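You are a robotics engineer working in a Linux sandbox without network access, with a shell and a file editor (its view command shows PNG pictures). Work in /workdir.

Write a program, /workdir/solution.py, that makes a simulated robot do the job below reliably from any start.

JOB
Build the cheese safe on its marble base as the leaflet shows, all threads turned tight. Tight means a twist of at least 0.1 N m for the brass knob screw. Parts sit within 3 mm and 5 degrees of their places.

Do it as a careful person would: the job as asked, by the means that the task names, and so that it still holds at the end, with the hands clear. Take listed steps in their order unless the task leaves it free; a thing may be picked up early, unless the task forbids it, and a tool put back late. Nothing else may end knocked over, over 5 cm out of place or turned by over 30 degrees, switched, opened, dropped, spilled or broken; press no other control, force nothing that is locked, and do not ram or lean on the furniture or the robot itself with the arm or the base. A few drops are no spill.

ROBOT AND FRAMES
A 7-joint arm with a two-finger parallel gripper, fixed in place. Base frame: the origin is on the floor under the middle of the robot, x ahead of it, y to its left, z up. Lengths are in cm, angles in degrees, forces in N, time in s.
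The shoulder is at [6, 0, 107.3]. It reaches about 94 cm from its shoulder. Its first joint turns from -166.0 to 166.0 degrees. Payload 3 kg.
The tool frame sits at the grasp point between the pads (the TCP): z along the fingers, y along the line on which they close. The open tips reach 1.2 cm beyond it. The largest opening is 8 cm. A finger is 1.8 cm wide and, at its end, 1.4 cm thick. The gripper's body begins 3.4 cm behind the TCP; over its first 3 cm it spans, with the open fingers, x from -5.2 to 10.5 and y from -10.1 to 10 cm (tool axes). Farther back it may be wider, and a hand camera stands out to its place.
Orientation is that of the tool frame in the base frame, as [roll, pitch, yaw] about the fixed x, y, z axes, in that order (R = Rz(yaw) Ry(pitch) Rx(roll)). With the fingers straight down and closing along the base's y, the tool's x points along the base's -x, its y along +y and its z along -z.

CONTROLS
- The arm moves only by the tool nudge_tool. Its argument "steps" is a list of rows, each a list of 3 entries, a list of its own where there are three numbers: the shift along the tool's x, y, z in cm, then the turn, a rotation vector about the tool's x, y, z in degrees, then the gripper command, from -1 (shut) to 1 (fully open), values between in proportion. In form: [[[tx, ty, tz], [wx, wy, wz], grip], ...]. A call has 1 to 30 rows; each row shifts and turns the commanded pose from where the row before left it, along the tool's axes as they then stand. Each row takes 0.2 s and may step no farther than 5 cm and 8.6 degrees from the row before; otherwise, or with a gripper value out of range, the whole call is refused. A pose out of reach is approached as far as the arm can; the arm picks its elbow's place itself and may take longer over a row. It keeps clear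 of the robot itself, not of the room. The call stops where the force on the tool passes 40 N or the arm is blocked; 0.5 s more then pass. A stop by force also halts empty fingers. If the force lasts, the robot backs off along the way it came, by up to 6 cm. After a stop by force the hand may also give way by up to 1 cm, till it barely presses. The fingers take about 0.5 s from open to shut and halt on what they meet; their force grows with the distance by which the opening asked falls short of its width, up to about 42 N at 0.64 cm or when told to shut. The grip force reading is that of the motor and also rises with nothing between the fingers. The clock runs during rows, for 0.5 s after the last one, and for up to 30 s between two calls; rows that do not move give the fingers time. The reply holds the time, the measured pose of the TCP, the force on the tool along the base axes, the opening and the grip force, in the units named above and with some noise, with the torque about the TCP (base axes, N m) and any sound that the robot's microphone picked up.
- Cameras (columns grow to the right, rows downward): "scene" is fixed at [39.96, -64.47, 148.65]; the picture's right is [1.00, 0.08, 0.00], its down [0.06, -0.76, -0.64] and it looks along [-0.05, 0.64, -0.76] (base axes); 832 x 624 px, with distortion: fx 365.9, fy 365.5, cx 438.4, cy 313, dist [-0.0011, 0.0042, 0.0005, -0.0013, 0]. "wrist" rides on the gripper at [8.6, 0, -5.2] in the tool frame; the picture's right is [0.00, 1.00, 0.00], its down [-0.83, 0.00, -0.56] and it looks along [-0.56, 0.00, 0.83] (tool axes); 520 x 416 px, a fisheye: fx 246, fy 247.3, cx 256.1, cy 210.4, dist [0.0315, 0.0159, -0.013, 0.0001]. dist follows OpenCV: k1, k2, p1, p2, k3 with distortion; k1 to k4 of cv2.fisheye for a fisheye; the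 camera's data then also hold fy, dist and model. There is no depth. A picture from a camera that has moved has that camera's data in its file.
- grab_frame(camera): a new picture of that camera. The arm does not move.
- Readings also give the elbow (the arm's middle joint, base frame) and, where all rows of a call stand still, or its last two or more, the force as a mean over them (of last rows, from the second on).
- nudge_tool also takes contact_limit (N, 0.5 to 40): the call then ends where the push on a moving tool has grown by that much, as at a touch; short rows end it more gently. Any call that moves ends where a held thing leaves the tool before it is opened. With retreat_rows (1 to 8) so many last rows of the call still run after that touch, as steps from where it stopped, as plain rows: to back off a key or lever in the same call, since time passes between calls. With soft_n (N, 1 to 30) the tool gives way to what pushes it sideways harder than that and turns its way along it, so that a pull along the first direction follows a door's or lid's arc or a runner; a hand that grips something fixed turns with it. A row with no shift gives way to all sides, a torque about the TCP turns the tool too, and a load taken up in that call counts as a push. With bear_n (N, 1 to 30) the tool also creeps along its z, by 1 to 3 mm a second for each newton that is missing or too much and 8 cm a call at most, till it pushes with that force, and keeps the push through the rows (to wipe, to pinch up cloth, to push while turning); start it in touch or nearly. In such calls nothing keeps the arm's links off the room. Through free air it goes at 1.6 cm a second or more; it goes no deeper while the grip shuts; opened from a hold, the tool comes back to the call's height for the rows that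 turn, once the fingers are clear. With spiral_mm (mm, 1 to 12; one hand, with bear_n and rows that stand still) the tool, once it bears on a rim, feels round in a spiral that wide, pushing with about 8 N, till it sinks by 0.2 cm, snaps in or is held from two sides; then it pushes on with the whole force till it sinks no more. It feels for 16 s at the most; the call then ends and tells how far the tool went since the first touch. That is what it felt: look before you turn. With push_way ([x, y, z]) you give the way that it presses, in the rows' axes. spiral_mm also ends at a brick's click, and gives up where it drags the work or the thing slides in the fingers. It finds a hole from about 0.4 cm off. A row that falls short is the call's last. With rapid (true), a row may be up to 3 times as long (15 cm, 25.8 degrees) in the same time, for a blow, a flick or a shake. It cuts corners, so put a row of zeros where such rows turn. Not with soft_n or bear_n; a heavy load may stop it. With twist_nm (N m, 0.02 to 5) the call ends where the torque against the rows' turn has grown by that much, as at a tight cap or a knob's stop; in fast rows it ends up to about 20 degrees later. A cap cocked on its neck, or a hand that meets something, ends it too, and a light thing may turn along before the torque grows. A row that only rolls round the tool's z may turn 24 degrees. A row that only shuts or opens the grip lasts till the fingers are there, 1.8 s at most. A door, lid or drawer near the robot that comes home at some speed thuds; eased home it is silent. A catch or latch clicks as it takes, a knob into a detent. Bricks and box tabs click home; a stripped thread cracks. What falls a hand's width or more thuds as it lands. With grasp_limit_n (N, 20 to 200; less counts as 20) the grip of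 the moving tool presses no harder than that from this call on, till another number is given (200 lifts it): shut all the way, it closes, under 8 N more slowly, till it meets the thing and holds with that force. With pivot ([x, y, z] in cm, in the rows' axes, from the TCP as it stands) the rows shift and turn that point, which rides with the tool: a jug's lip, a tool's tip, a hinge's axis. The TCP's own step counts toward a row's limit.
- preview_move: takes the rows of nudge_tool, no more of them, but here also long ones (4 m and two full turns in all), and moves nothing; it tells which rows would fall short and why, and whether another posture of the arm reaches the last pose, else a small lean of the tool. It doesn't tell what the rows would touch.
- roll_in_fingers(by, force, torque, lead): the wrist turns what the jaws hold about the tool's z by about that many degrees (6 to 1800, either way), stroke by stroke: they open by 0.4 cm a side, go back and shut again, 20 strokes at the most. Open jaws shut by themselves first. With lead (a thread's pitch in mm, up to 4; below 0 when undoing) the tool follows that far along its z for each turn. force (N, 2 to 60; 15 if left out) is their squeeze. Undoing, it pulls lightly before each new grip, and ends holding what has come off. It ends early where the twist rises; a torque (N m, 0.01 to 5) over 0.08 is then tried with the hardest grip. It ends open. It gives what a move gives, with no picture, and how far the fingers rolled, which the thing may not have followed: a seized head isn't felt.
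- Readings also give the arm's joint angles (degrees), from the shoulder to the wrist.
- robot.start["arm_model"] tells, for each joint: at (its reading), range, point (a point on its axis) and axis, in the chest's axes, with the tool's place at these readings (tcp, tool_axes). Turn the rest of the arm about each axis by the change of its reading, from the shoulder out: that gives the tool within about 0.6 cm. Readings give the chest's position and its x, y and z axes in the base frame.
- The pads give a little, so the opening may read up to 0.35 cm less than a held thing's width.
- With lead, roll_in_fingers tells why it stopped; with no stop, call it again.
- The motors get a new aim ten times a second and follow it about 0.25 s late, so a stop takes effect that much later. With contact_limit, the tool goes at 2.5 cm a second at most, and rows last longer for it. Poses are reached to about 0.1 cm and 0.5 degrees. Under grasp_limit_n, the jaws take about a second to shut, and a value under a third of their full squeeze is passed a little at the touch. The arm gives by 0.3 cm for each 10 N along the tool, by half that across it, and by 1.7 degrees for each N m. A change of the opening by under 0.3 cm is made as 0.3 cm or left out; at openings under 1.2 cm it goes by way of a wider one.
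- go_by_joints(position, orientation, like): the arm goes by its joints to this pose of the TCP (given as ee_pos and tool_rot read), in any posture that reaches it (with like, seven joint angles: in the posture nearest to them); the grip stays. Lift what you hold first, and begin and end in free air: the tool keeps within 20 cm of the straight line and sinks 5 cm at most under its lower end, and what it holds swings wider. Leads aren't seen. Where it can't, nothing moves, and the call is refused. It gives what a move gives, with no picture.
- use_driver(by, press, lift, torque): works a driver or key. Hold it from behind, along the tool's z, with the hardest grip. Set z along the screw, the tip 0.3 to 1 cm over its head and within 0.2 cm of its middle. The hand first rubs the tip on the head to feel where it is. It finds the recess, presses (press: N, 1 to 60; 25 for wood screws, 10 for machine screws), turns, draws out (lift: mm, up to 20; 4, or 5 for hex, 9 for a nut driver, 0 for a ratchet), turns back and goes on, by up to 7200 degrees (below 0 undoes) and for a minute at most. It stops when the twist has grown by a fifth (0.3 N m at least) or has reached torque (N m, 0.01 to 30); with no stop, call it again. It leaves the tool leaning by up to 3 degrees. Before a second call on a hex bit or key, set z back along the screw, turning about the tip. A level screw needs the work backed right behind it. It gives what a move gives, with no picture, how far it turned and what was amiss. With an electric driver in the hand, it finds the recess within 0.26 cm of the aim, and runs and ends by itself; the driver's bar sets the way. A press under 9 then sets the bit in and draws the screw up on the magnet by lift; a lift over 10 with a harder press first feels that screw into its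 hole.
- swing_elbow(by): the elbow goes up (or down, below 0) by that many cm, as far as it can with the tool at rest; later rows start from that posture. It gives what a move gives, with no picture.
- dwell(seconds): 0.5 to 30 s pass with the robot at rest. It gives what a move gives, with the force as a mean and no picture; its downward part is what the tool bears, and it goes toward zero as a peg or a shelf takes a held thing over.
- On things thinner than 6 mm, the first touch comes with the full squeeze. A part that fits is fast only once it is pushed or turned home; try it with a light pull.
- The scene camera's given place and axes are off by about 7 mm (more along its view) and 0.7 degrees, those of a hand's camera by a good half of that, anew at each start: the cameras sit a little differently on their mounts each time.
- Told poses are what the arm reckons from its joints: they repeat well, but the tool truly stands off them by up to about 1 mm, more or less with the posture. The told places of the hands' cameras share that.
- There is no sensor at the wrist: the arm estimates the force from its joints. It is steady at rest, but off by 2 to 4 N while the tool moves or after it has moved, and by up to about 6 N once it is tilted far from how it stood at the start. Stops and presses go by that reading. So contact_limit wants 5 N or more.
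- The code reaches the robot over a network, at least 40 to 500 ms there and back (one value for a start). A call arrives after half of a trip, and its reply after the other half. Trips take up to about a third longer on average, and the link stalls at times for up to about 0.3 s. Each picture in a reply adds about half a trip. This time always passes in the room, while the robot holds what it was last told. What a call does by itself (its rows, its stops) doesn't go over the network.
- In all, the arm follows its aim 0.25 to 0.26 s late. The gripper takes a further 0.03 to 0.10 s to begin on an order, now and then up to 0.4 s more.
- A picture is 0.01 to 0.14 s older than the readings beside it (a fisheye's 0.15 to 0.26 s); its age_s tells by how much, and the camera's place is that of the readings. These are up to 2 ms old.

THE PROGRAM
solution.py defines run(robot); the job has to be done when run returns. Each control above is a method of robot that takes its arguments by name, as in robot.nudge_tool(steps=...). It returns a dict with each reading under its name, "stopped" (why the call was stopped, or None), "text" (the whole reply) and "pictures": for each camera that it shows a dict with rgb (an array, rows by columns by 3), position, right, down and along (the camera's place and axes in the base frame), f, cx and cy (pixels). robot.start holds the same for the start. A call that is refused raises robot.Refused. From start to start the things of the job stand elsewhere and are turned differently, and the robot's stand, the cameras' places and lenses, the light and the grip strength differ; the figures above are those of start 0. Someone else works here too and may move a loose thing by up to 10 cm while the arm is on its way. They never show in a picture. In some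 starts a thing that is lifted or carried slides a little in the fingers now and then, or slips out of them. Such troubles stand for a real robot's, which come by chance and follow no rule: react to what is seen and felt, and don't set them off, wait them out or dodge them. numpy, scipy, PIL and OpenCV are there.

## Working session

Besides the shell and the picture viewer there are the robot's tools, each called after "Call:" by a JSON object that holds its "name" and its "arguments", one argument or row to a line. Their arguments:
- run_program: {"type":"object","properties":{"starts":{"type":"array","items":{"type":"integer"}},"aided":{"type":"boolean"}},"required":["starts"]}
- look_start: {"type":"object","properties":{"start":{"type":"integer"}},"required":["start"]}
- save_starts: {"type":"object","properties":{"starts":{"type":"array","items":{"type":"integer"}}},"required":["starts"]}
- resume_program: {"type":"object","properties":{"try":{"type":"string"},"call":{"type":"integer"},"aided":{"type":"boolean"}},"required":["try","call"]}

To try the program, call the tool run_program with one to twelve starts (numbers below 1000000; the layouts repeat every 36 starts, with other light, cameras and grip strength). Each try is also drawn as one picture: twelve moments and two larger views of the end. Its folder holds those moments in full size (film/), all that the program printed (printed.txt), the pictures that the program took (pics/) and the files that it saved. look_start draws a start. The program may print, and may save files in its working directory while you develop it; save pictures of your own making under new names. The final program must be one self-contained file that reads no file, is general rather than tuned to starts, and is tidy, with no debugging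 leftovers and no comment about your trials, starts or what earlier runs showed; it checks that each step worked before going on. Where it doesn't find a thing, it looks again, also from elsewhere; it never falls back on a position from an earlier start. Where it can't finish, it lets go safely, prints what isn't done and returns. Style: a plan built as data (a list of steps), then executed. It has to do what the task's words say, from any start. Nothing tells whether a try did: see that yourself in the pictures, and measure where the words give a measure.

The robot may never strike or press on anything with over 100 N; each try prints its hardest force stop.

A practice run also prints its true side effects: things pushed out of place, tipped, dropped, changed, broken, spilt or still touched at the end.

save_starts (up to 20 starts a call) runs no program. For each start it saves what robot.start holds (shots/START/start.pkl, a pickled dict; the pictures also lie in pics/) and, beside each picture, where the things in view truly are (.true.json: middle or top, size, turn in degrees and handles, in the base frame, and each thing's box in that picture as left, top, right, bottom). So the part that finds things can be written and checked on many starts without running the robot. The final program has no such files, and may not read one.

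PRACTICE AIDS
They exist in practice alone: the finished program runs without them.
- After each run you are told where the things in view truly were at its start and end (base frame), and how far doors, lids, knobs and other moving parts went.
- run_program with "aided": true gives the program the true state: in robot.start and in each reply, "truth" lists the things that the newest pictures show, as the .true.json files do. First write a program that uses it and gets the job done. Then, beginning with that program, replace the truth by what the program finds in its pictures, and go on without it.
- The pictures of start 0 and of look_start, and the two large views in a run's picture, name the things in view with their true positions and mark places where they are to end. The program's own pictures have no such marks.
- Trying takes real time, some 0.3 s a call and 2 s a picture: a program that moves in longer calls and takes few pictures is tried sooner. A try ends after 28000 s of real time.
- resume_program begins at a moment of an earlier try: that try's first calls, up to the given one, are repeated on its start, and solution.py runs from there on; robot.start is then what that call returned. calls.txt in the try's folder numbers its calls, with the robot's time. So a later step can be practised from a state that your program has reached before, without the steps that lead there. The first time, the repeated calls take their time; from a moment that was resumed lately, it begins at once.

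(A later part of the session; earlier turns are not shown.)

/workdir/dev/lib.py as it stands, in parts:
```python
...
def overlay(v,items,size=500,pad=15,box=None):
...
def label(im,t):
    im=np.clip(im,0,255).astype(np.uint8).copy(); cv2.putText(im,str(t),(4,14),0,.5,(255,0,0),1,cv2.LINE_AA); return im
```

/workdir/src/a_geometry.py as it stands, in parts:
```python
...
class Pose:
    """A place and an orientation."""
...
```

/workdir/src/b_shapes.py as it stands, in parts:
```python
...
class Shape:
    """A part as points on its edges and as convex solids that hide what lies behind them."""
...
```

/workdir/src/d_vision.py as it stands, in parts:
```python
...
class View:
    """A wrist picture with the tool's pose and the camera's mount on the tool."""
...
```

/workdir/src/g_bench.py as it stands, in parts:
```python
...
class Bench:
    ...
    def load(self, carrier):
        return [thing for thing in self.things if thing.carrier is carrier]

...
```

Call:
{"name": "run_program", "arguments": {
  "starts": [29,11,10,19,7,3],
  "aided": true
}}

```text
start 29: the program ran to its end; ended at 200 s after 75 calls; force stops 0; side effects: none; picture: runs/022_start29/film.png
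truly, at the start (base frame, cm): marble base middle [55.0, 62.2, 82.1], turned -38.0 degrees; beech spacer sleeve middle [51.2, 35.3, 76.1], turned -146.0 degrees; round cheese shelf middle [31.1, 63.6, 75.1], turned -39.0 degrees; grooved post middle [15.5, 73.1, 80.8], turned -56.0 degrees; grooved post middle [18.9, 68.1, 80.8], turned -56.0 degrees; grooved post middle [23.9, 71.5, 80.8], turned -56.0 degrees; grooved post middle [20.5, 76.4, 80.8], turned -56.0 degrees; gauze panel middle [59.3, 36.1, 79.7], turned -44.0 degrees; gauze panel middle [62.1, 38.9, 79.7], turned -44.0 degrees; gauze panel middle [64.8, 41.8, 79.7], turned -44.0 degrees; gauze panel middle [67.6, 44.7, 79.7], turned -44.0 degrees; green safe roof middle [36.6, 83.0, 75.4], turned -140.0 degrees; white china knob middle [41.4, 49.4, 75.0], turned 153.0 degrees; brass knob screw middle [72.1, 26.2, 78.0], turned -42.0 degrees; post holder middle [19.7, 72.3, 75.1], turned -56.0 degrees
truly, at the end (base frame, cm): marble base middle [55.0, 62.2, 82.1], turned -38.0 degrees; beech spacer sleeve middle [54.9, 62.2, 78.3], turned -125.0 degrees; round cheese shelf middle [31.1, 63.4, 75.1], turned -45.0 degrees; grooved post middle [15.5, 73.1, 80.8], turned -56.0 degrees; grooved post middle [18.9, 68.1, 80.8], turned -56.0 degrees; grooved post middle [23.9, 71.5, 80.8], turned -56.0 degrees; grooved post middle [20.5, 76.4, 80.8], turned -56.0 degrees; gauze panel middle [59.3, 36.1, 79.7], turned -44.0 degrees; gauze panel middle [62.1, 38.9, 79.7], turned -44.0 degrees; gauze panel middle [64.8, 41.8, 79.7], turned -44.0 degrees; gauze panel middle [67.6, 44.7, 79.7], turned -44.0 degrees; green safe roof middle [36.6, 83.0, 75.4], turned -140.0 degrees; white china knob middle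 [41.4, 49.4, 75.0], turned 153.0 degrees; brass knob screw middle [72.1, 26.2, 78.0], turned -42.0 degrees; post holder middle [19.7, 72.3, 75.1], turned -56.0 degrees; panel holder middle [63.4, 40.4, 75.3], turned -44.0 degrees
slide the shelf over the rod: the arm was stopped (stopped in row 3: the held thing left the tool; the commanded pose is now the measured one)

start 11: the program ran to its end; ended at 849 s after 368 calls; force stops 0; side effects: cs roof is still touched; picture: runs/022_start11/film.png
truly, at the start (base frame, cm): marble base middle [52.1, 52.4, 82.1], turned -50.0 degrees; beech spacer sleeve middle [72.9, 57.1, 76.1], turned -143.0 degrees; round cheese shelf middle [30.2, 55.0, 75.1], turned -46.0 degrees; grooved post middle [14.2, 65.5, 80.8], turned -49.0 degrees; grooved post middle [18.1, 61.0, 80.8], turned -49.0 degrees; grooved post middle [22.6, 64.9, 80.8], turned -49.0 degrees; grooved post middle [18.7, 69.4, 80.8], turned -49.0 degrees; gauze panel middle [60.9, 31.0, 79.7], turned -41.0 degrees; gauze panel middle [63.5, 34.0, 79.7], turned -41.0 degrees; gauze panel middle [66.1, 37.0, 79.7], turned -41.0 degrees; gauze panel middle [68.7, 40.0, 79.7], turned -41.0 degrees; green safe roof middle [35.0, 82.5, 75.4], turned 169.0 degrees; white china knob middle [65.0, 15.5, 75.0], turned 132.0 degrees; post holder middle [18.4, 65.2, 75.1], turned -49.0 degrees
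truly, at the end (base frame, cm): marble base middle [52.1, 52.4, 82.1], turned -50.0 degrees; round cheese shelf middle [52.2, 52.4, 81.5], turned -60.0 degrees; grooved post middle [42.3, 53.3, 80.8], turned -50.0 degrees; grooved post middle [53.1, 62.2, 80.8], turned -139.0 degrees; grooved post middle [51.2, 42.6, 80.8], turned 40.0 degrees; grooved post middle [62.0, 51.4, 80.8], turned 130.0 degrees; gauze panel middle [47.7, 57.8, 81.1], turned 39.0 degrees; gauze panel middle [46.7, 48.0, 81.1], turned 130.0 degrees; gauze panel middle [56.6, 47.0, 81.1], turned 39.0 degrees; gauze panel middle [57.6, 56.9, 81.1], turned 130.0 degrees; green safe roof middle [46.1, 28.0, 106.9], turned -43.0 degrees; white china knob middle [65.0, 15.5, 75.0], turned 132.0 degrees; panel holder middle [64.8, 35.5, 75.3], turned -41.0 degrees
put on the roof: the base was not found again

start 10: the program ran to its end; ended at 218 s after 77 calls; force stops 0; side effects: none; picture: runs/022_start10/film.png
truly, at the start (base frame, cm): marble base middle [42.7, 42.7, 82.1], turned 129.0 degrees; beech spacer sleeve middle [49.0, 26.8, 76.1], turned -106.0 degrees; round cheese shelf middle [27.4, 53.5, 75.1], turned -41.0 degrees; grooved post middle [11.4, 64.7, 80.8], turned -50.0 degrees; grooved post middle [15.2, 60.1, 80.8], turned -50.0 degrees; grooved post middle [19.8, 64.0, 80.8], turned -50.0 degrees; grooved post middle [15.9, 68.5, 80.8], turned -50.0 degrees; gauze panel middle [60.7, 47.5, 79.7], turned -34.0 degrees; gauze panel middle [63.0, 50.8, 79.7], turned -34.0 degrees; gauze panel middle [65.2, 54.1, 79.7], turned -34.0 degrees; gauze panel middle [67.5, 57.4, 79.7], turned -34.0 degrees; green safe roof middle [34.1, 73.6, 75.4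], turned -126.0 degrees; white china knob middle [59.1, 29.6, 75.0], turned -154.0 degrees; brass knob screw middle [62.1, 20.7, 78.0], turned -72.0 degrees; post holder middle [15.6, 64.3, 75.1], turned -50.0 degrees
truly, at the end (base frame, cm): marble base middle [42.7, 42.7, 82.1], turned 129.0 degrees; beech spacer sleeve middle [42.6, 42.6, 78.3], turned -96.0 degrees; round cheese shelf middle [27.5, 53.5, 75.1], turned -35.0 degrees; grooved post middle [11.4, 64.7, 80.8], turned -50.0 degrees; grooved post middle [15.2, 60.1, 80.8], turned -50.0 degrees; grooved post middle [19.8, 64.0, 80.8], turned -50.0 degrees; grooved post middle [15.9, 68.5, 80.8], turned -50.0 degrees; gauze panel middle [60.7, 47.5, 79.7], turned -34.0 degrees; gauze panel middle [63.0, 50.8, 79.7], turned -34.0 degrees; gauze panel middle [65.2, 54.1, 79.7], turned -34.0 degrees; gauze panel middle [67.5, 57.4, 79.7], turned -34.0 degrees; green safe roof middle [34.1, 73.6, 75.4], turned -126.0 degrees; white china knob middle [59.1, 29.6, 75.0], turned -154.0 degrees; brass knob screw middle [62.1, 20.7, 78.0], turned -72.0 degrees; post holder middle [15.6, 64.3, 75.1], turned -50.0 degrees; panel holder middle [64.1, 52.4, 75.3], turned -34.0 degrees
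slide the shelf over the rod: the arm was stopped (stopped in row 5: the held thing left the tool; the commanded pose is now the measured one)

start 19: the program ran to its end; ended at 171 s after 73 calls; force stops 0; side effects: none; picture: runs/022_start19/film.png
truly, at the start (base frame, cm): marble base middle [47.0, 33.5, 82.1], turned -40.0 degrees; beech spacer sleeve middle [80.7, 30.5, 76.1], turned 127.0 degrees; round cheese shelf middle [29.2, 41.0, 75.1], turned -43.0 degrees; grooved post middle [15.6, 54.6, 80.8], turned -60.0 degrees; grooved post middle [18.5, 49.4, 80.8], turned -60.0 degrees; grooved post middle [23.7, 52.4, 80.8], turned -60.0 degrees; grooved post middle [20.8, 57.6, 80.8], turned -60.0 degrees; gauze panel middle [61.5, 20.7, 79.7], turned -52.0 degrees; gauze panel middle [64.6, 23.1, 79.7], turned -52.0 degrees; gauze panel middle [67.8, 25.6, 79.7], turned -52.0 degrees; gauze panel middle [70.9, 28.1, 79.7], turned -52.0 degrees; green safe roof middle [39.6, 62.1, 75.4], turned -25.0 degrees; white china knob middle [69.5, 40.3, 75.0], turned 130.0 degrees; cross screwdriver middle [69.2, 4.0, 84.8], turned -148.0 degrees; screwdriver holder middle [67.0, 2.3, 76.2], turned -54.0 degrees; panel holder middle [66.2, 24.4, 75.3], turned -52.0 degrees
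truly, at the end (base frame, cm): marble base middle [47.0, 33.5, 82.1], turned -40.0 degrees; beech spacer sleeve middle [80.7, 30.5, 76.1], turned 127.0 degrees; round cheese shelf middle [29.2, 41.0, 75.1], turned -43.0 degrees; grooved post middle [15.6, 54.6, 80.8], turned -60.0 degrees; grooved post middle [18.5, 49.4, 80.8], turned -60.0 degrees; grooved post middle [23.7, 52.4, 80.8], turned -60.0 degrees; grooved post middle [20.8, 57.6, 80.8], turned -60.0 degrees; gauze panel middle [61.5, 20.7, 79.7], turned -52.0 degrees; gauze panel middle [64.6, 23.1, 79.7], turned -52.0 degrees; gauze panel middle [67.8, 25.6, 79.7], turned -52.0 degrees; gauze panel middle [70.9, 28.1, 79.7], turned -52.0 degrees; green safe roof middle [39.6, 62.1, 75.4], turned -25.0 degrees; white china knob middle [69.5, 40.3, 75.0], turned 130.0 degrees; brass knob screw middle [64.6, 0.5, 78.0], turned -54.0 degrees; panel holder middle [66.2, 24.4, 75.3], turned -52.0 degrees; cross screwdriver middle [69.2, 4.0, 84.8], turned -148.0 degrees
find the base: the base could not be measured
find the base: the base could not be measured

start 7: the program ran to its end; ended at 1074 s after 441 calls; force stops 0; side effects: cs roof is still touched; picture: runs/022_start7/film.png
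truly, at the start (base frame, cm): marble base middle [48.7, 55.9, 82.1], turned -45.0 degrees; beech spacer sleeve middle [44.1, 41.5, 76.1], turned 161.0 degrees; round cheese shelf middle [25.8, 59.9, 75.1], turned -52.0 degrees; grooved post middle [13.6, 71.9, 80.8], turned -33.0 degrees; grooved post middle [18.6, 68.6, 80.8], turned -33.0 degrees; grooved post middle [21.9, 73.6, 80.8], turned -33.0 degrees; grooved post middle [16.9, 76.9, 80.8], turned -33.0 degrees; gauze panel middle [61.9, 42.9, 79.7], turned -51.0 degrees; gauze panel middle [65.0, 45.4, 79.7], turned -51.0 degrees; gauze panel middle [68.1, 48.0, 79.7], turned -51.0 degrees; gauze panel middle [71.2, 50.5, 79.7], turned -51.0 degrees; green safe roof middle [35.6, 82.2, 75.4], turned -152.0 degrees; white china knob middle [54.9, 31.2, 75.0], turned 171.0 degrees; brass knob screw middle [72.7, 33.2, 78.0], turned -50.0 degrees; cross screwdriver middle [77.1, 36.9, 84.8], turned -144.0 degrees; screwdriver holder middle [75.0, 35.1, 76.2], turned -50.0 degrees
truly, at the end (base frame, cm): marble base middle [48.8, 55.9, 82.1], turned -45.0 degrees; round cheese shelf middle [48.8, 55.9, 81.5], turned -89.0 degrees; grooved post middle [38.8, 55.9, 80.8], turned -45.0 degrees; grooved post middle [48.7, 65.7, 80.8], turned -135.0 degrees; grooved post middle [48.8, 46.0, 80.8], turned 45.0 degrees; grooved post middle [58.7, 55.9, 80.8], turned 135.0 degrees; gauze panel middle [43.8, 60.8, 81.1], turned 45.0 degrees; gauze panel middle [43.8, 51.0, 81.1], turned 135.0 degrees; gauze panel middle [53.8, 51.0, 81.1], turned 45.0 degrees; gauze panel middle [53.7, 60.8, 81.1], turned 136.0 degrees; green safe roof middle [45.9, 28.0, 106.8], turned 17.0 degrees; white china knob middle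 [54.9, 31.2, 75.0], turned 171.0 degrees; brass knob screw middle [72.7, 33.2, 78.0], turned -50.0 degrees; cross screwdriver middle [77.1, 36.9, 84.8], turned -144.0 degrees; panel holder middle [65.4, 44.9, 75.3], turned -51.0 degrees; screwdriver holder middle [75.0, 35.1, 76.2], turned -50.0 degrees
bring the panels within reach: the rack was not found again
put on the roof: the base was not found again

start 3: the program ran to its end; ended at 881 s after 354 calls; force stops 0; side effects: cs panel3 is still touched; picture: runs/022_start3/film.png
truly, at the start (base frame, cm): marble base middle [48.4, 55.5, 82.1], turned -49.0 degrees; beech spacer sleeve middle [58.8, 27.5, 76.1], turned 140.0 degrees; round cheese shelf middle [24.0, 59.2, 75.1], turned -46.0 degrees; grooved post middle [11.9, 72.0, 80.8], turned -59.0 degrees; grooved post middle [15.1, 66.8, 80.8], turned -59.0 degrees; grooved post middle [20.2, 70.0, 80.8], turned -59.0 degrees; grooved post middle [17.1, 75.1, 80.8], turned -59.0 degrees; gauze panel middle [59.9, 37.2, 79.7], turned -38.0 degrees; gauze panel middle [62.4, 40.4, 79.7], turned -38.0 degrees; gauze panel middle [64.9, 43.5, 79.7], turned -38.0 degrees; gauze panel middle [67.4, 46.6, 79.7], turned -38.0 degrees; green safe roof middle [30.6, 84.3, 75.4], turned -55.0 degrees; white china knob middle [44.5, 37.1, 75.0], turned -168.0 degrees; cross screwdriver middle [75.3, 29.9, 84.8], turned -135.0 degrees; screwdriver holder middle [73.6, 27.8, 76.2], turned -41.0 degrees; panel holder middle [63.6, 41.9, 75.3], turned -38.0 degrees
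truly, at the end (base frame, cm): marble base middle [48.4, 55.5, 82.1], turned -49.0 degrees; round cheese shelf middle [48.4, 55.5, 81.5], turned -89.0 degrees; grooved post middle [47.7, 45.7, 80.8], turned 40.0 degrees; grooved post middle [49.1, 65.5, 80.8], turned -139.0 degrees; grooved post middle [38.5, 56.3, 80.8], turned -48.0 degrees; grooved post middle [58.3, 54.8, 80.8], turned 131.0 degrees; gauze panel middle [43.8, 60.8, 81.1], turned 41.0 degrees; gauze panel middle [43.1, 50.9, 81.1], turned 131.0 degrees; gauze panel middle [53.0, 50.3, 81.1], turned 41.0 degrees; gauze panel middle [53.3, 60.6, 92.0], turned -50.0 degrees; green safe roof middle [30.6, 84.3, 75.4], turned -55.0 degrees; white china knob middle [44.5, 37.1, 75.0], turned -168.0 degrees; leaflet middle [77.2, 72.9, 87.3], turned -30.0 degrees; panel holder middle [63.6, 41.9, 75.3], turned -38.0 degrees; cross screwdriver middle [75.3, 29.9, 84.8], turned -135.0 degrees; screwdriver holder middle [73.6, 27.8, 76.2], turned -41.0 degrees
slide in panel 4: the panel does not go in
```

```bash
cd /workdir; python3 dev/sum.py 022
```

```text
== 022_start10 last: slide the shelf over the rod 64 stuck {}
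    [slide the shelf over the rod] call 77: stopped in row 5: the held thing left the tool; the commanded pose is now the measured one
    [slide the shelf over the rod] TROUBLE slide the shelf over the rod the arm was stopped (stopped in row 5: the held thing left the tool; the commanded pose is now the measured one)
== 022_start11 last: put on the roof 320 stuck {'set post 1': 1, 'set post 4': 2}
    grasp sleeve yaw -120.0 tilt 35.0 (0.12, 0.99)
    [slide the sleeve over the rod] call 50: the forearm leant on something, up to 9 N
    [slide the sleeve over the rod] call 51: the forearm leant on something, up to 6 N
    [slide the sleeve over the rod] call 52: the forearm leant on something, up to 7 N
    ...
    [put on the roof] fit137 base q0.26 n1397 [-0.23, 0.15, 0.0, 0.0, 0.0, -1.52]  T [17.89 25.53 -0. ] 98 tilt 0
    [put on the roof] fit138 base q0.29 n1416 [0.17, -0.12, 0.0, 0.0, 0.0, 2.19]  T [35.85 11.4 -0. ] 102 tilt 0
    [put on the roof] find base []
    [put on the roof] TROUBLE put on the roof the base was not found again
== 022_start19 last: find the base 0 stuck {}
    [find the base] TROUBLE find the base the base could not be measured
    [find the base] TROUBLE find the base the base could not be measured
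== 022_start29 last: slide the shelf over the rod 64 stuck {}
    [slide the shelf over the rod] call 75: stopped in row 3: the held thing left the tool; the commanded pose is now the measured one
    [slide the shelf over the rod] TROUBLE slide the shelf over the rod the arm was stopped (stopped in row 3: the held thing left the tool; the commanded pose is now the measured one)
== 022_start3 last: slide in panel 4 279 stuck {}
    [slide in panel 4] fit117 held panel q0.51 n89 [-0.01, -0.01, -0.0, 0.09, 0.08, -0.2]  T [ 0.36 -0.31 -0.06] -180 tilt 2
    [slide in panel 4] fit121 held panel q0.52 n89 [0.02, 0.0, -0.0, 0.08, 0.12, -0.03]  T [ 0.41 -0.36 0.04] -179 tilt 2
    [slide in panel 4] fit131 held panel q0.48 n90 [-0.05, 0.0, 0.0, 0.0, -0.31, 0.05]  T [ 0.5 -0.41 -0.06] -179 tilt 3
    [slide in panel 4] fit133 held panel q0.42 n99 [0.05, -0.0, 0.0, 0.01, 0.12, 0.02]  T [ 0.52 -0.44 -0.03] -179 tilt 3
    ...
    [slide in panel 4] fit139 held panel q0.48 n96 [0.03, -0.0, -0.01, 0.02, -0.02, -0.07]  T [ 0.53 -0.51 -0.06] -179 tilt 3
    [slide in panel 4] fit141 held panel q0.42 n99 [-0.04, 0.0, -0.0, 0.03, -0.08, 0.03]  T [ 0.52 -0.51 -0. ] -179 tilt 3
    [slide in panel 4] fit143 held panel q0.47 n99 [0.02, -0.0, -0.0, 0.02, -0.06, -0.0]  T [ 0.58 -0.53 0.02] -179 tilt 3
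    [slide in panel 4] TROUBLE slide in panel 4 the panel does not go in
== 022_start7 last: put on the roof 393 stuck {'slide the shelf over the rod': 1}
    [bring the panels within reach] draw rack [-1.41 -2.22 0. ] 1.5
    [bring the panels within reach] fit95 rack q0.36 n452 [-0.03, 0.14, -0.01, 0.0, 0.0, 0.27]  T [-0.56 -0.42 0.01] -180 tilt 0
    [bring the panels within reach] find again rack
    [bring the panels within reach] fit97 rack q0.5 n1313 [0.17, -0.1, 0.0, 0.0, 0.0, 0.15]  T [-3.13 -2.5 0.02] 180 tilt 0
    ...
    [put on the roof] fit150 base q0.22 n875 [0.16, -0.15, 0.0, 0.0, 0.0, 1.61]  T [27.13 19.98 -0.01] 127 tilt 0
    [put on the roof] fit151 base q0.1 n975 [0.02, 0.15, 0.0, 0.0, 0.0, -0.33]  T [-60.03 2.75 -0.01] 45 tilt 0
    [put on the roof] find base []
    [put on the roof] TROUBLE put on the roof the base was not found again
```

```bash
cd /workdir && cat >> dev/lib.py <<'EOF'
class Run:
    def __init__(s,name):
        s.dir=glob.glob(f'/workdir/runs/{name}')[0]; s.rec=pickle.load(open(s.dir+'/rec.pkl','rb')); s.pics=sorted(glob.glob(s.dir+'/pics/*_wrist.png'),key=lambda f:int(f.split('/')[-1].split('_')[0]))
    def shape(s,k):
        sh=Shape(); r,sh.walls,sh.solids=s.rec['shapes'][k]; sh.rows=r.astype(float); return sh
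    def view(s,i,mount=None):
        m=s.rec['views'][i]; im=cv2.imread(s.pics[len(s.pics)-len(s.rec['views'])+i])[:,:,::-1]
        v=View(dict(rgb=im,f=m['f'][0],fy=m['f'][1],cx=m['c'][0],cy=m['c'][1],dist=m['dist'][::-1][1:]),Pose(*m['tool']),m['width'],mount or Pose(*s.rec['steps'][-1]['mount'])); v.truth=m['truth']; v.index=i; return v
    def fit(s,n):
        kind,tag,views,k,p0,R0,p1,R1,q=s.rec['fits'][n]; V=[]
        for i,cp,cR,bl in views:
            v=s.view(i); v.camera=Pose(cp,cR); v.blockers=[(s.shape(kk),Pose(p,R)) for kk,p,R in bl]; V.append(v)
        return V,s.shape(k),Pose(p0,R0),Pose(p1,R1)
    def show(s,n,size=450,**k):
        V,sh,_,p=s.fit(n); return label(overlay(V[0],[(sh,p)],size,**k),f"{s.dir[14:]} fit{n} q{s.rec['fits'][n][-1]:.2f}")
EOF
t(){ sed -e 's/  */ /g' -e 's/stopped in row/row/' | cut -c1-${1:-170}; }
tail -9 runs/022_start29/trace.txt | t | head -7; echo; tail -5 runs/022_start10/trace.txt | t | head -3; echo; grep -e calibration -e 'find base' runs/022_start19/trace.txt | t; echo; grep -A12 'grasp roof' runs/022_start11/trace.txt | grep -e grasp | t;  grep -m3 -A1 'held roof' runs/022_start11/trace.txt | t | head -1; grep -e 'fit 12[6-9]' -e 'fit 13[0-3]' runs/022_start11/trace.txt | t; echo; grep -e 'fit 9[3-9]' -e 'fit 10[0-3]' -e 'find rack' runs/022_start7/trace.txt | t 150; grep -e 'roof' runs/022_start7/trace.txt | t 150 | tail -8 | head -6; echo; grep -e 'fit 11[3-9]' runs/022_start3/trace.txt | t
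```

```text
 fit 31 shelf [25] q1.00 n104 [0.01 0.02 0.01 0. 0. 0. ] | [31.11 63.63 74.02] 30.0 T [0.01 0.03 0.02] 69 tilt 0
 . 71 192.4 [31.07, 62.85, 80.67] [179.9, 10.1, -89.7] [-0.56, 0.07, 1.24] 4.38 
 . 72 193.8 [31.07, 62.85, 80.67] [179.9, 10.1, -89.7] [-0.54, 0.07, 1.24] 4.38 
 . 73 196.9 [31.0, 63.66, 76.15] [179.9, 10.1, -89.7] [0.3, 1.49, 1.64] 4.38 
 . 74 198.3 [30.99, 63.66, 76.15] [179.9, 10.1, -89.7] [0.16, 1.73, 1.63] 2.68 
width shelf 2.68
 . 75 199.8 [31.03, 63.31, 78.65] [179.9, 10.1, -89.7] [0.1, 1.6, -0.8] 0.0 row 3: the held thing left the tool; the commanded pose is now the measured one

 view 26 call 76
 fit 35 held shelf [26] q0.96 n78 [ 0. -0. -0.05 -0.17 0.03 0. ] | [27.3 53.63 78.52] 29.97 T [0. 0.03 0.02] 71 tilt 0
 . 77 218.0 [27.25, 53.5, 87.33] [-179.8, 0.1, -105.2] [-1.7, 0.2, -0.3] 0.0 row 5: the held thing left the tool; the commanded pose is now the measured one

find base [(np.float64(1.92), array([47.4 , 32.57, 75.06]))]
calibration [ 0.16 -0.6 0.96 -0.07 0.27 -0.03 -0.31 0.24 -1.25 0.2 ] 0.57 [47.4 32.57 75.06]
find base [(np.float64(1.91), array([47.39, 32.57, 75.09]))]
calibration [ 0.21 -0.68 1.01 -0.17 0.15 0.03 -0.31 0.23 -1.31 0.1 ] 0.55 [47.39 32.57 75.09]

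grasp roof yaw 165.0 tilt 45.0 (0.7, 0.99)
 fit 131 held roof [96] q0.91 n114 [-0.06 0.04 0.03 -0.16 -0.23 -0.02] | [33.77 79.5 77.11] 79.27 T [0.07 0. 0.01] -90 tilt 0
 fit 126 held panel [92] q0.85 n88 [ 0.04 0.02 0. -0.08 -0.06 0.07] | [57.61 56.7 87.36] -50.41 T [ 0. -0.01 0.01] 180 tilt 0
 fit 127 base [92] q0.84 n692 [ 0.02 -0.01 -0. 0. 0. -0.04] | [52.17 52.37 74.02] 39.64 T [ 0.07 -0.03 -0.01] 90 tilt 0
 fit 128 panel [93] q1.00 n53 [-0. 0.04 -0.02 0. 0. 0. ] | [57.58 56.85 76.2 ] -50.33 T [-0.02 -0.05 0.05] 180 tilt 0
 fit 129 roof [94] q1.00 n176 [ 0.03 -0.04 -0.02 0. 0. 0.03] | [35.05 82.52 74. ] 79.36 T [ 0.05 0.02 -0. ] -90 tilt 0
 fit 130 roof [95] q0.98 n127 [-0.03 -0.04 -0.05 0. 0. -0.04] | [35.08 82.48 73.97] 79.32 T [ 0.08 -0.02 -0.03] -90 tilt 0
 fit 131 held roof [96] q0.91 n114 [-0.06 0.04 0.03 -0.16 -0.23 -0.02] | [33.77 79.5 77.11] 79.27 T [0.07 0. 0.01] -90 tilt 0
 fit 132 base [97] q0.00 n0 [0. 0. 0. 0. 0. 0.] | [52.17 52.37 74.02] 39.64 T [ 0.07 -0.03 -0. ] 90 tilt 0
 fit 133 base [100, 98, 99] q0.22 n1833 [-0.06 0.11 0. 0. 0. -0.34] | [44.14 35.79 74.02] 44.3 T [ -7.96 -16.61 -0. ] 94 tilt 0

find rack [(np.float64(1.33), array([66.13, 46.4 , 74.02]))]
 fit 93 post [62, 64, 66] q0.87 n448 [ 0.01 0. 0.01 -0.04 0.25 -0.11] | [48.73 65.76 74.83] -135.09 T [0.01 0.04 0.03] -1 tilt 0
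 fit 94 post [62, 64, 66] q0.88 n410 [ 0. 0.01 0.01 -0.06 0.23 0.4 ] | [48.74 45.98 74.82] 45.43 T [-0.05 -0. 0.02] 0 tilt 0
 fit 95 rack [67] q0.36 n452 [-0.03 0.14 -0.01 0. 0. 0.27] | [66.04 46.28 74.01] 129.04 T [-0.56 -0.42 0.01] -180 tilt 0
 fit 96 rack [69, 70, 68] q0.66 n1295 [ 0.11 -0.18 0. 0. 0. 0.11] | [66.57 46.7 74.02] 128.88 T [-0.03 -0. 0.02] 180 tilt 0
 fit 97 rack [69, 70, 68] q0.50 n1313 [ 0.17 -0.1 0. 0. 0. 0.15] | [63.47 44.2 74.02] 128.92 T [-3.13 -2.5 0.02] 180 tilt 0
 fit 98 rack [69, 68, 70] q0.38 n1261 [-0.22 -0.32 0. 0. 0. 0.04] | [64.89 48.78 74.02] 128.81 
find rack [(np.float64(1.48), array([66.57, 46.7 , 74.02])), (np.float64(1.14), array([63.47, 44.2 , 74.02]))]
 fit 99 rack [71] q0.81 n451 [-0.01 -0. -0.02 0. 0. 0.02] | [66.58 46.69 74. ] 128.9 T [-0.02 -0.01 -0. ] 180 tilt 0
 fit 100 rack [72] q0.33 n448 [ 0.24 -0.07 -0.02 0. 0. 0.4 ] | [65.05 44.67 74. ] 129.3 T [-0.35 -0.23 0. ] -180 tilt 0
 fit 101 rack [74, 73, 75] q0.41 n1301 [-0.08 0.01 0. 0. 0. 0.37] | [65.04 44.68 74.02] 129.27 
 fit 102 rack [74, 73, 75] q0.37 n1318 [-0.05 0.12 0. 0. 0. 0.44] | [61.94 42.14 74.02] 129.33 
 fit 103 rack [74, 73, 75] q0.28 n1258 [-0.16 0.05 0. 0. 0. 0.43] | [63.06 47.09 74.02] 129.33 
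find rack []
find rack []
find rack []
find rack [(np.float64(1.27), array([65.33, 44.95, 74.02]))]
find roof [(np.float64(1.9), array([35.6 , 82.26, 74.02]))]
STEP put on the roof call 393 cpu 50
grasp roof yaw -165.0 tilt 45.0 (0.49, 0.98)
 fit 142 roof [130] q1.00 n176 [-0.06 0.05 -0.03 0. 0. -0.03] | [35.53 82.27 73.99] 27.6 T [-0.07 0.07 -0.01] 180 tilt 0
 fit 143 roof [131] q1.00 n138 [ 0.01 -0.07 -0.07 0. 0. 0.07] | [35.57 82.21 73.95] 27.67 T [-0.03 0.01 -0.05] 180 tilt 0
width roof 4.24

 fit 113 held panel [86] q0.60 n90 [ 0.04 0.02 0. -0.03 0.19 0.07] | [67.58 46.39 77.55] 141.83 T [ 0.26 -0.2 -0. ] 180 tilt 0
 fit 114 base [87] q0.84 n723 [ 0.07 -0.07 -0.01 0. 0. -0.05] | [48.58 55.51 73.98] 40.97 T [ 0.18 0.01 -0.04] 90 tilt 0
 fit 115 held panel [88] q0.57 n90 [ 0.01 0.01 0. -0.06 0.08 -0.1 ] | [53.8 60.04 87.32] 130.98 T [ 0.2 -0.26 0.07] 180 tilt 0
 fit 116 base [88] q0.86 n660 [-0.07 0.07 -0.02 0. 0. 0.06] | [48.48 55.52 73.98] 41.03 T [ 0.08 0.02 -0.05] 90 tilt 0
 fit 117 held panel [89] q0.51 n89 [-0.01 -0.01 -0. 0.09 0.08 -0.2 ] | [53.77 60.09 86.89] 131.17 T [ 0.36 -0.31 -0.06] -180 tilt 2
 fit 118 base [89] q0.84 n664 [-0. 0. -0.05 0. 0. -0.06] | [48.48 55.52 73.95] 40.97 T [ 0.08 0.02 -0.07] 90 tilt 0
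 fit 119 held panel [90] q0.61 n89 [ 0. -0. -0. 0.12 0.11 -0.11] | [53.79 60.1 86.93] 131.28 T [ 0.35 -0.31 -0.02] -180 tilt 2
```

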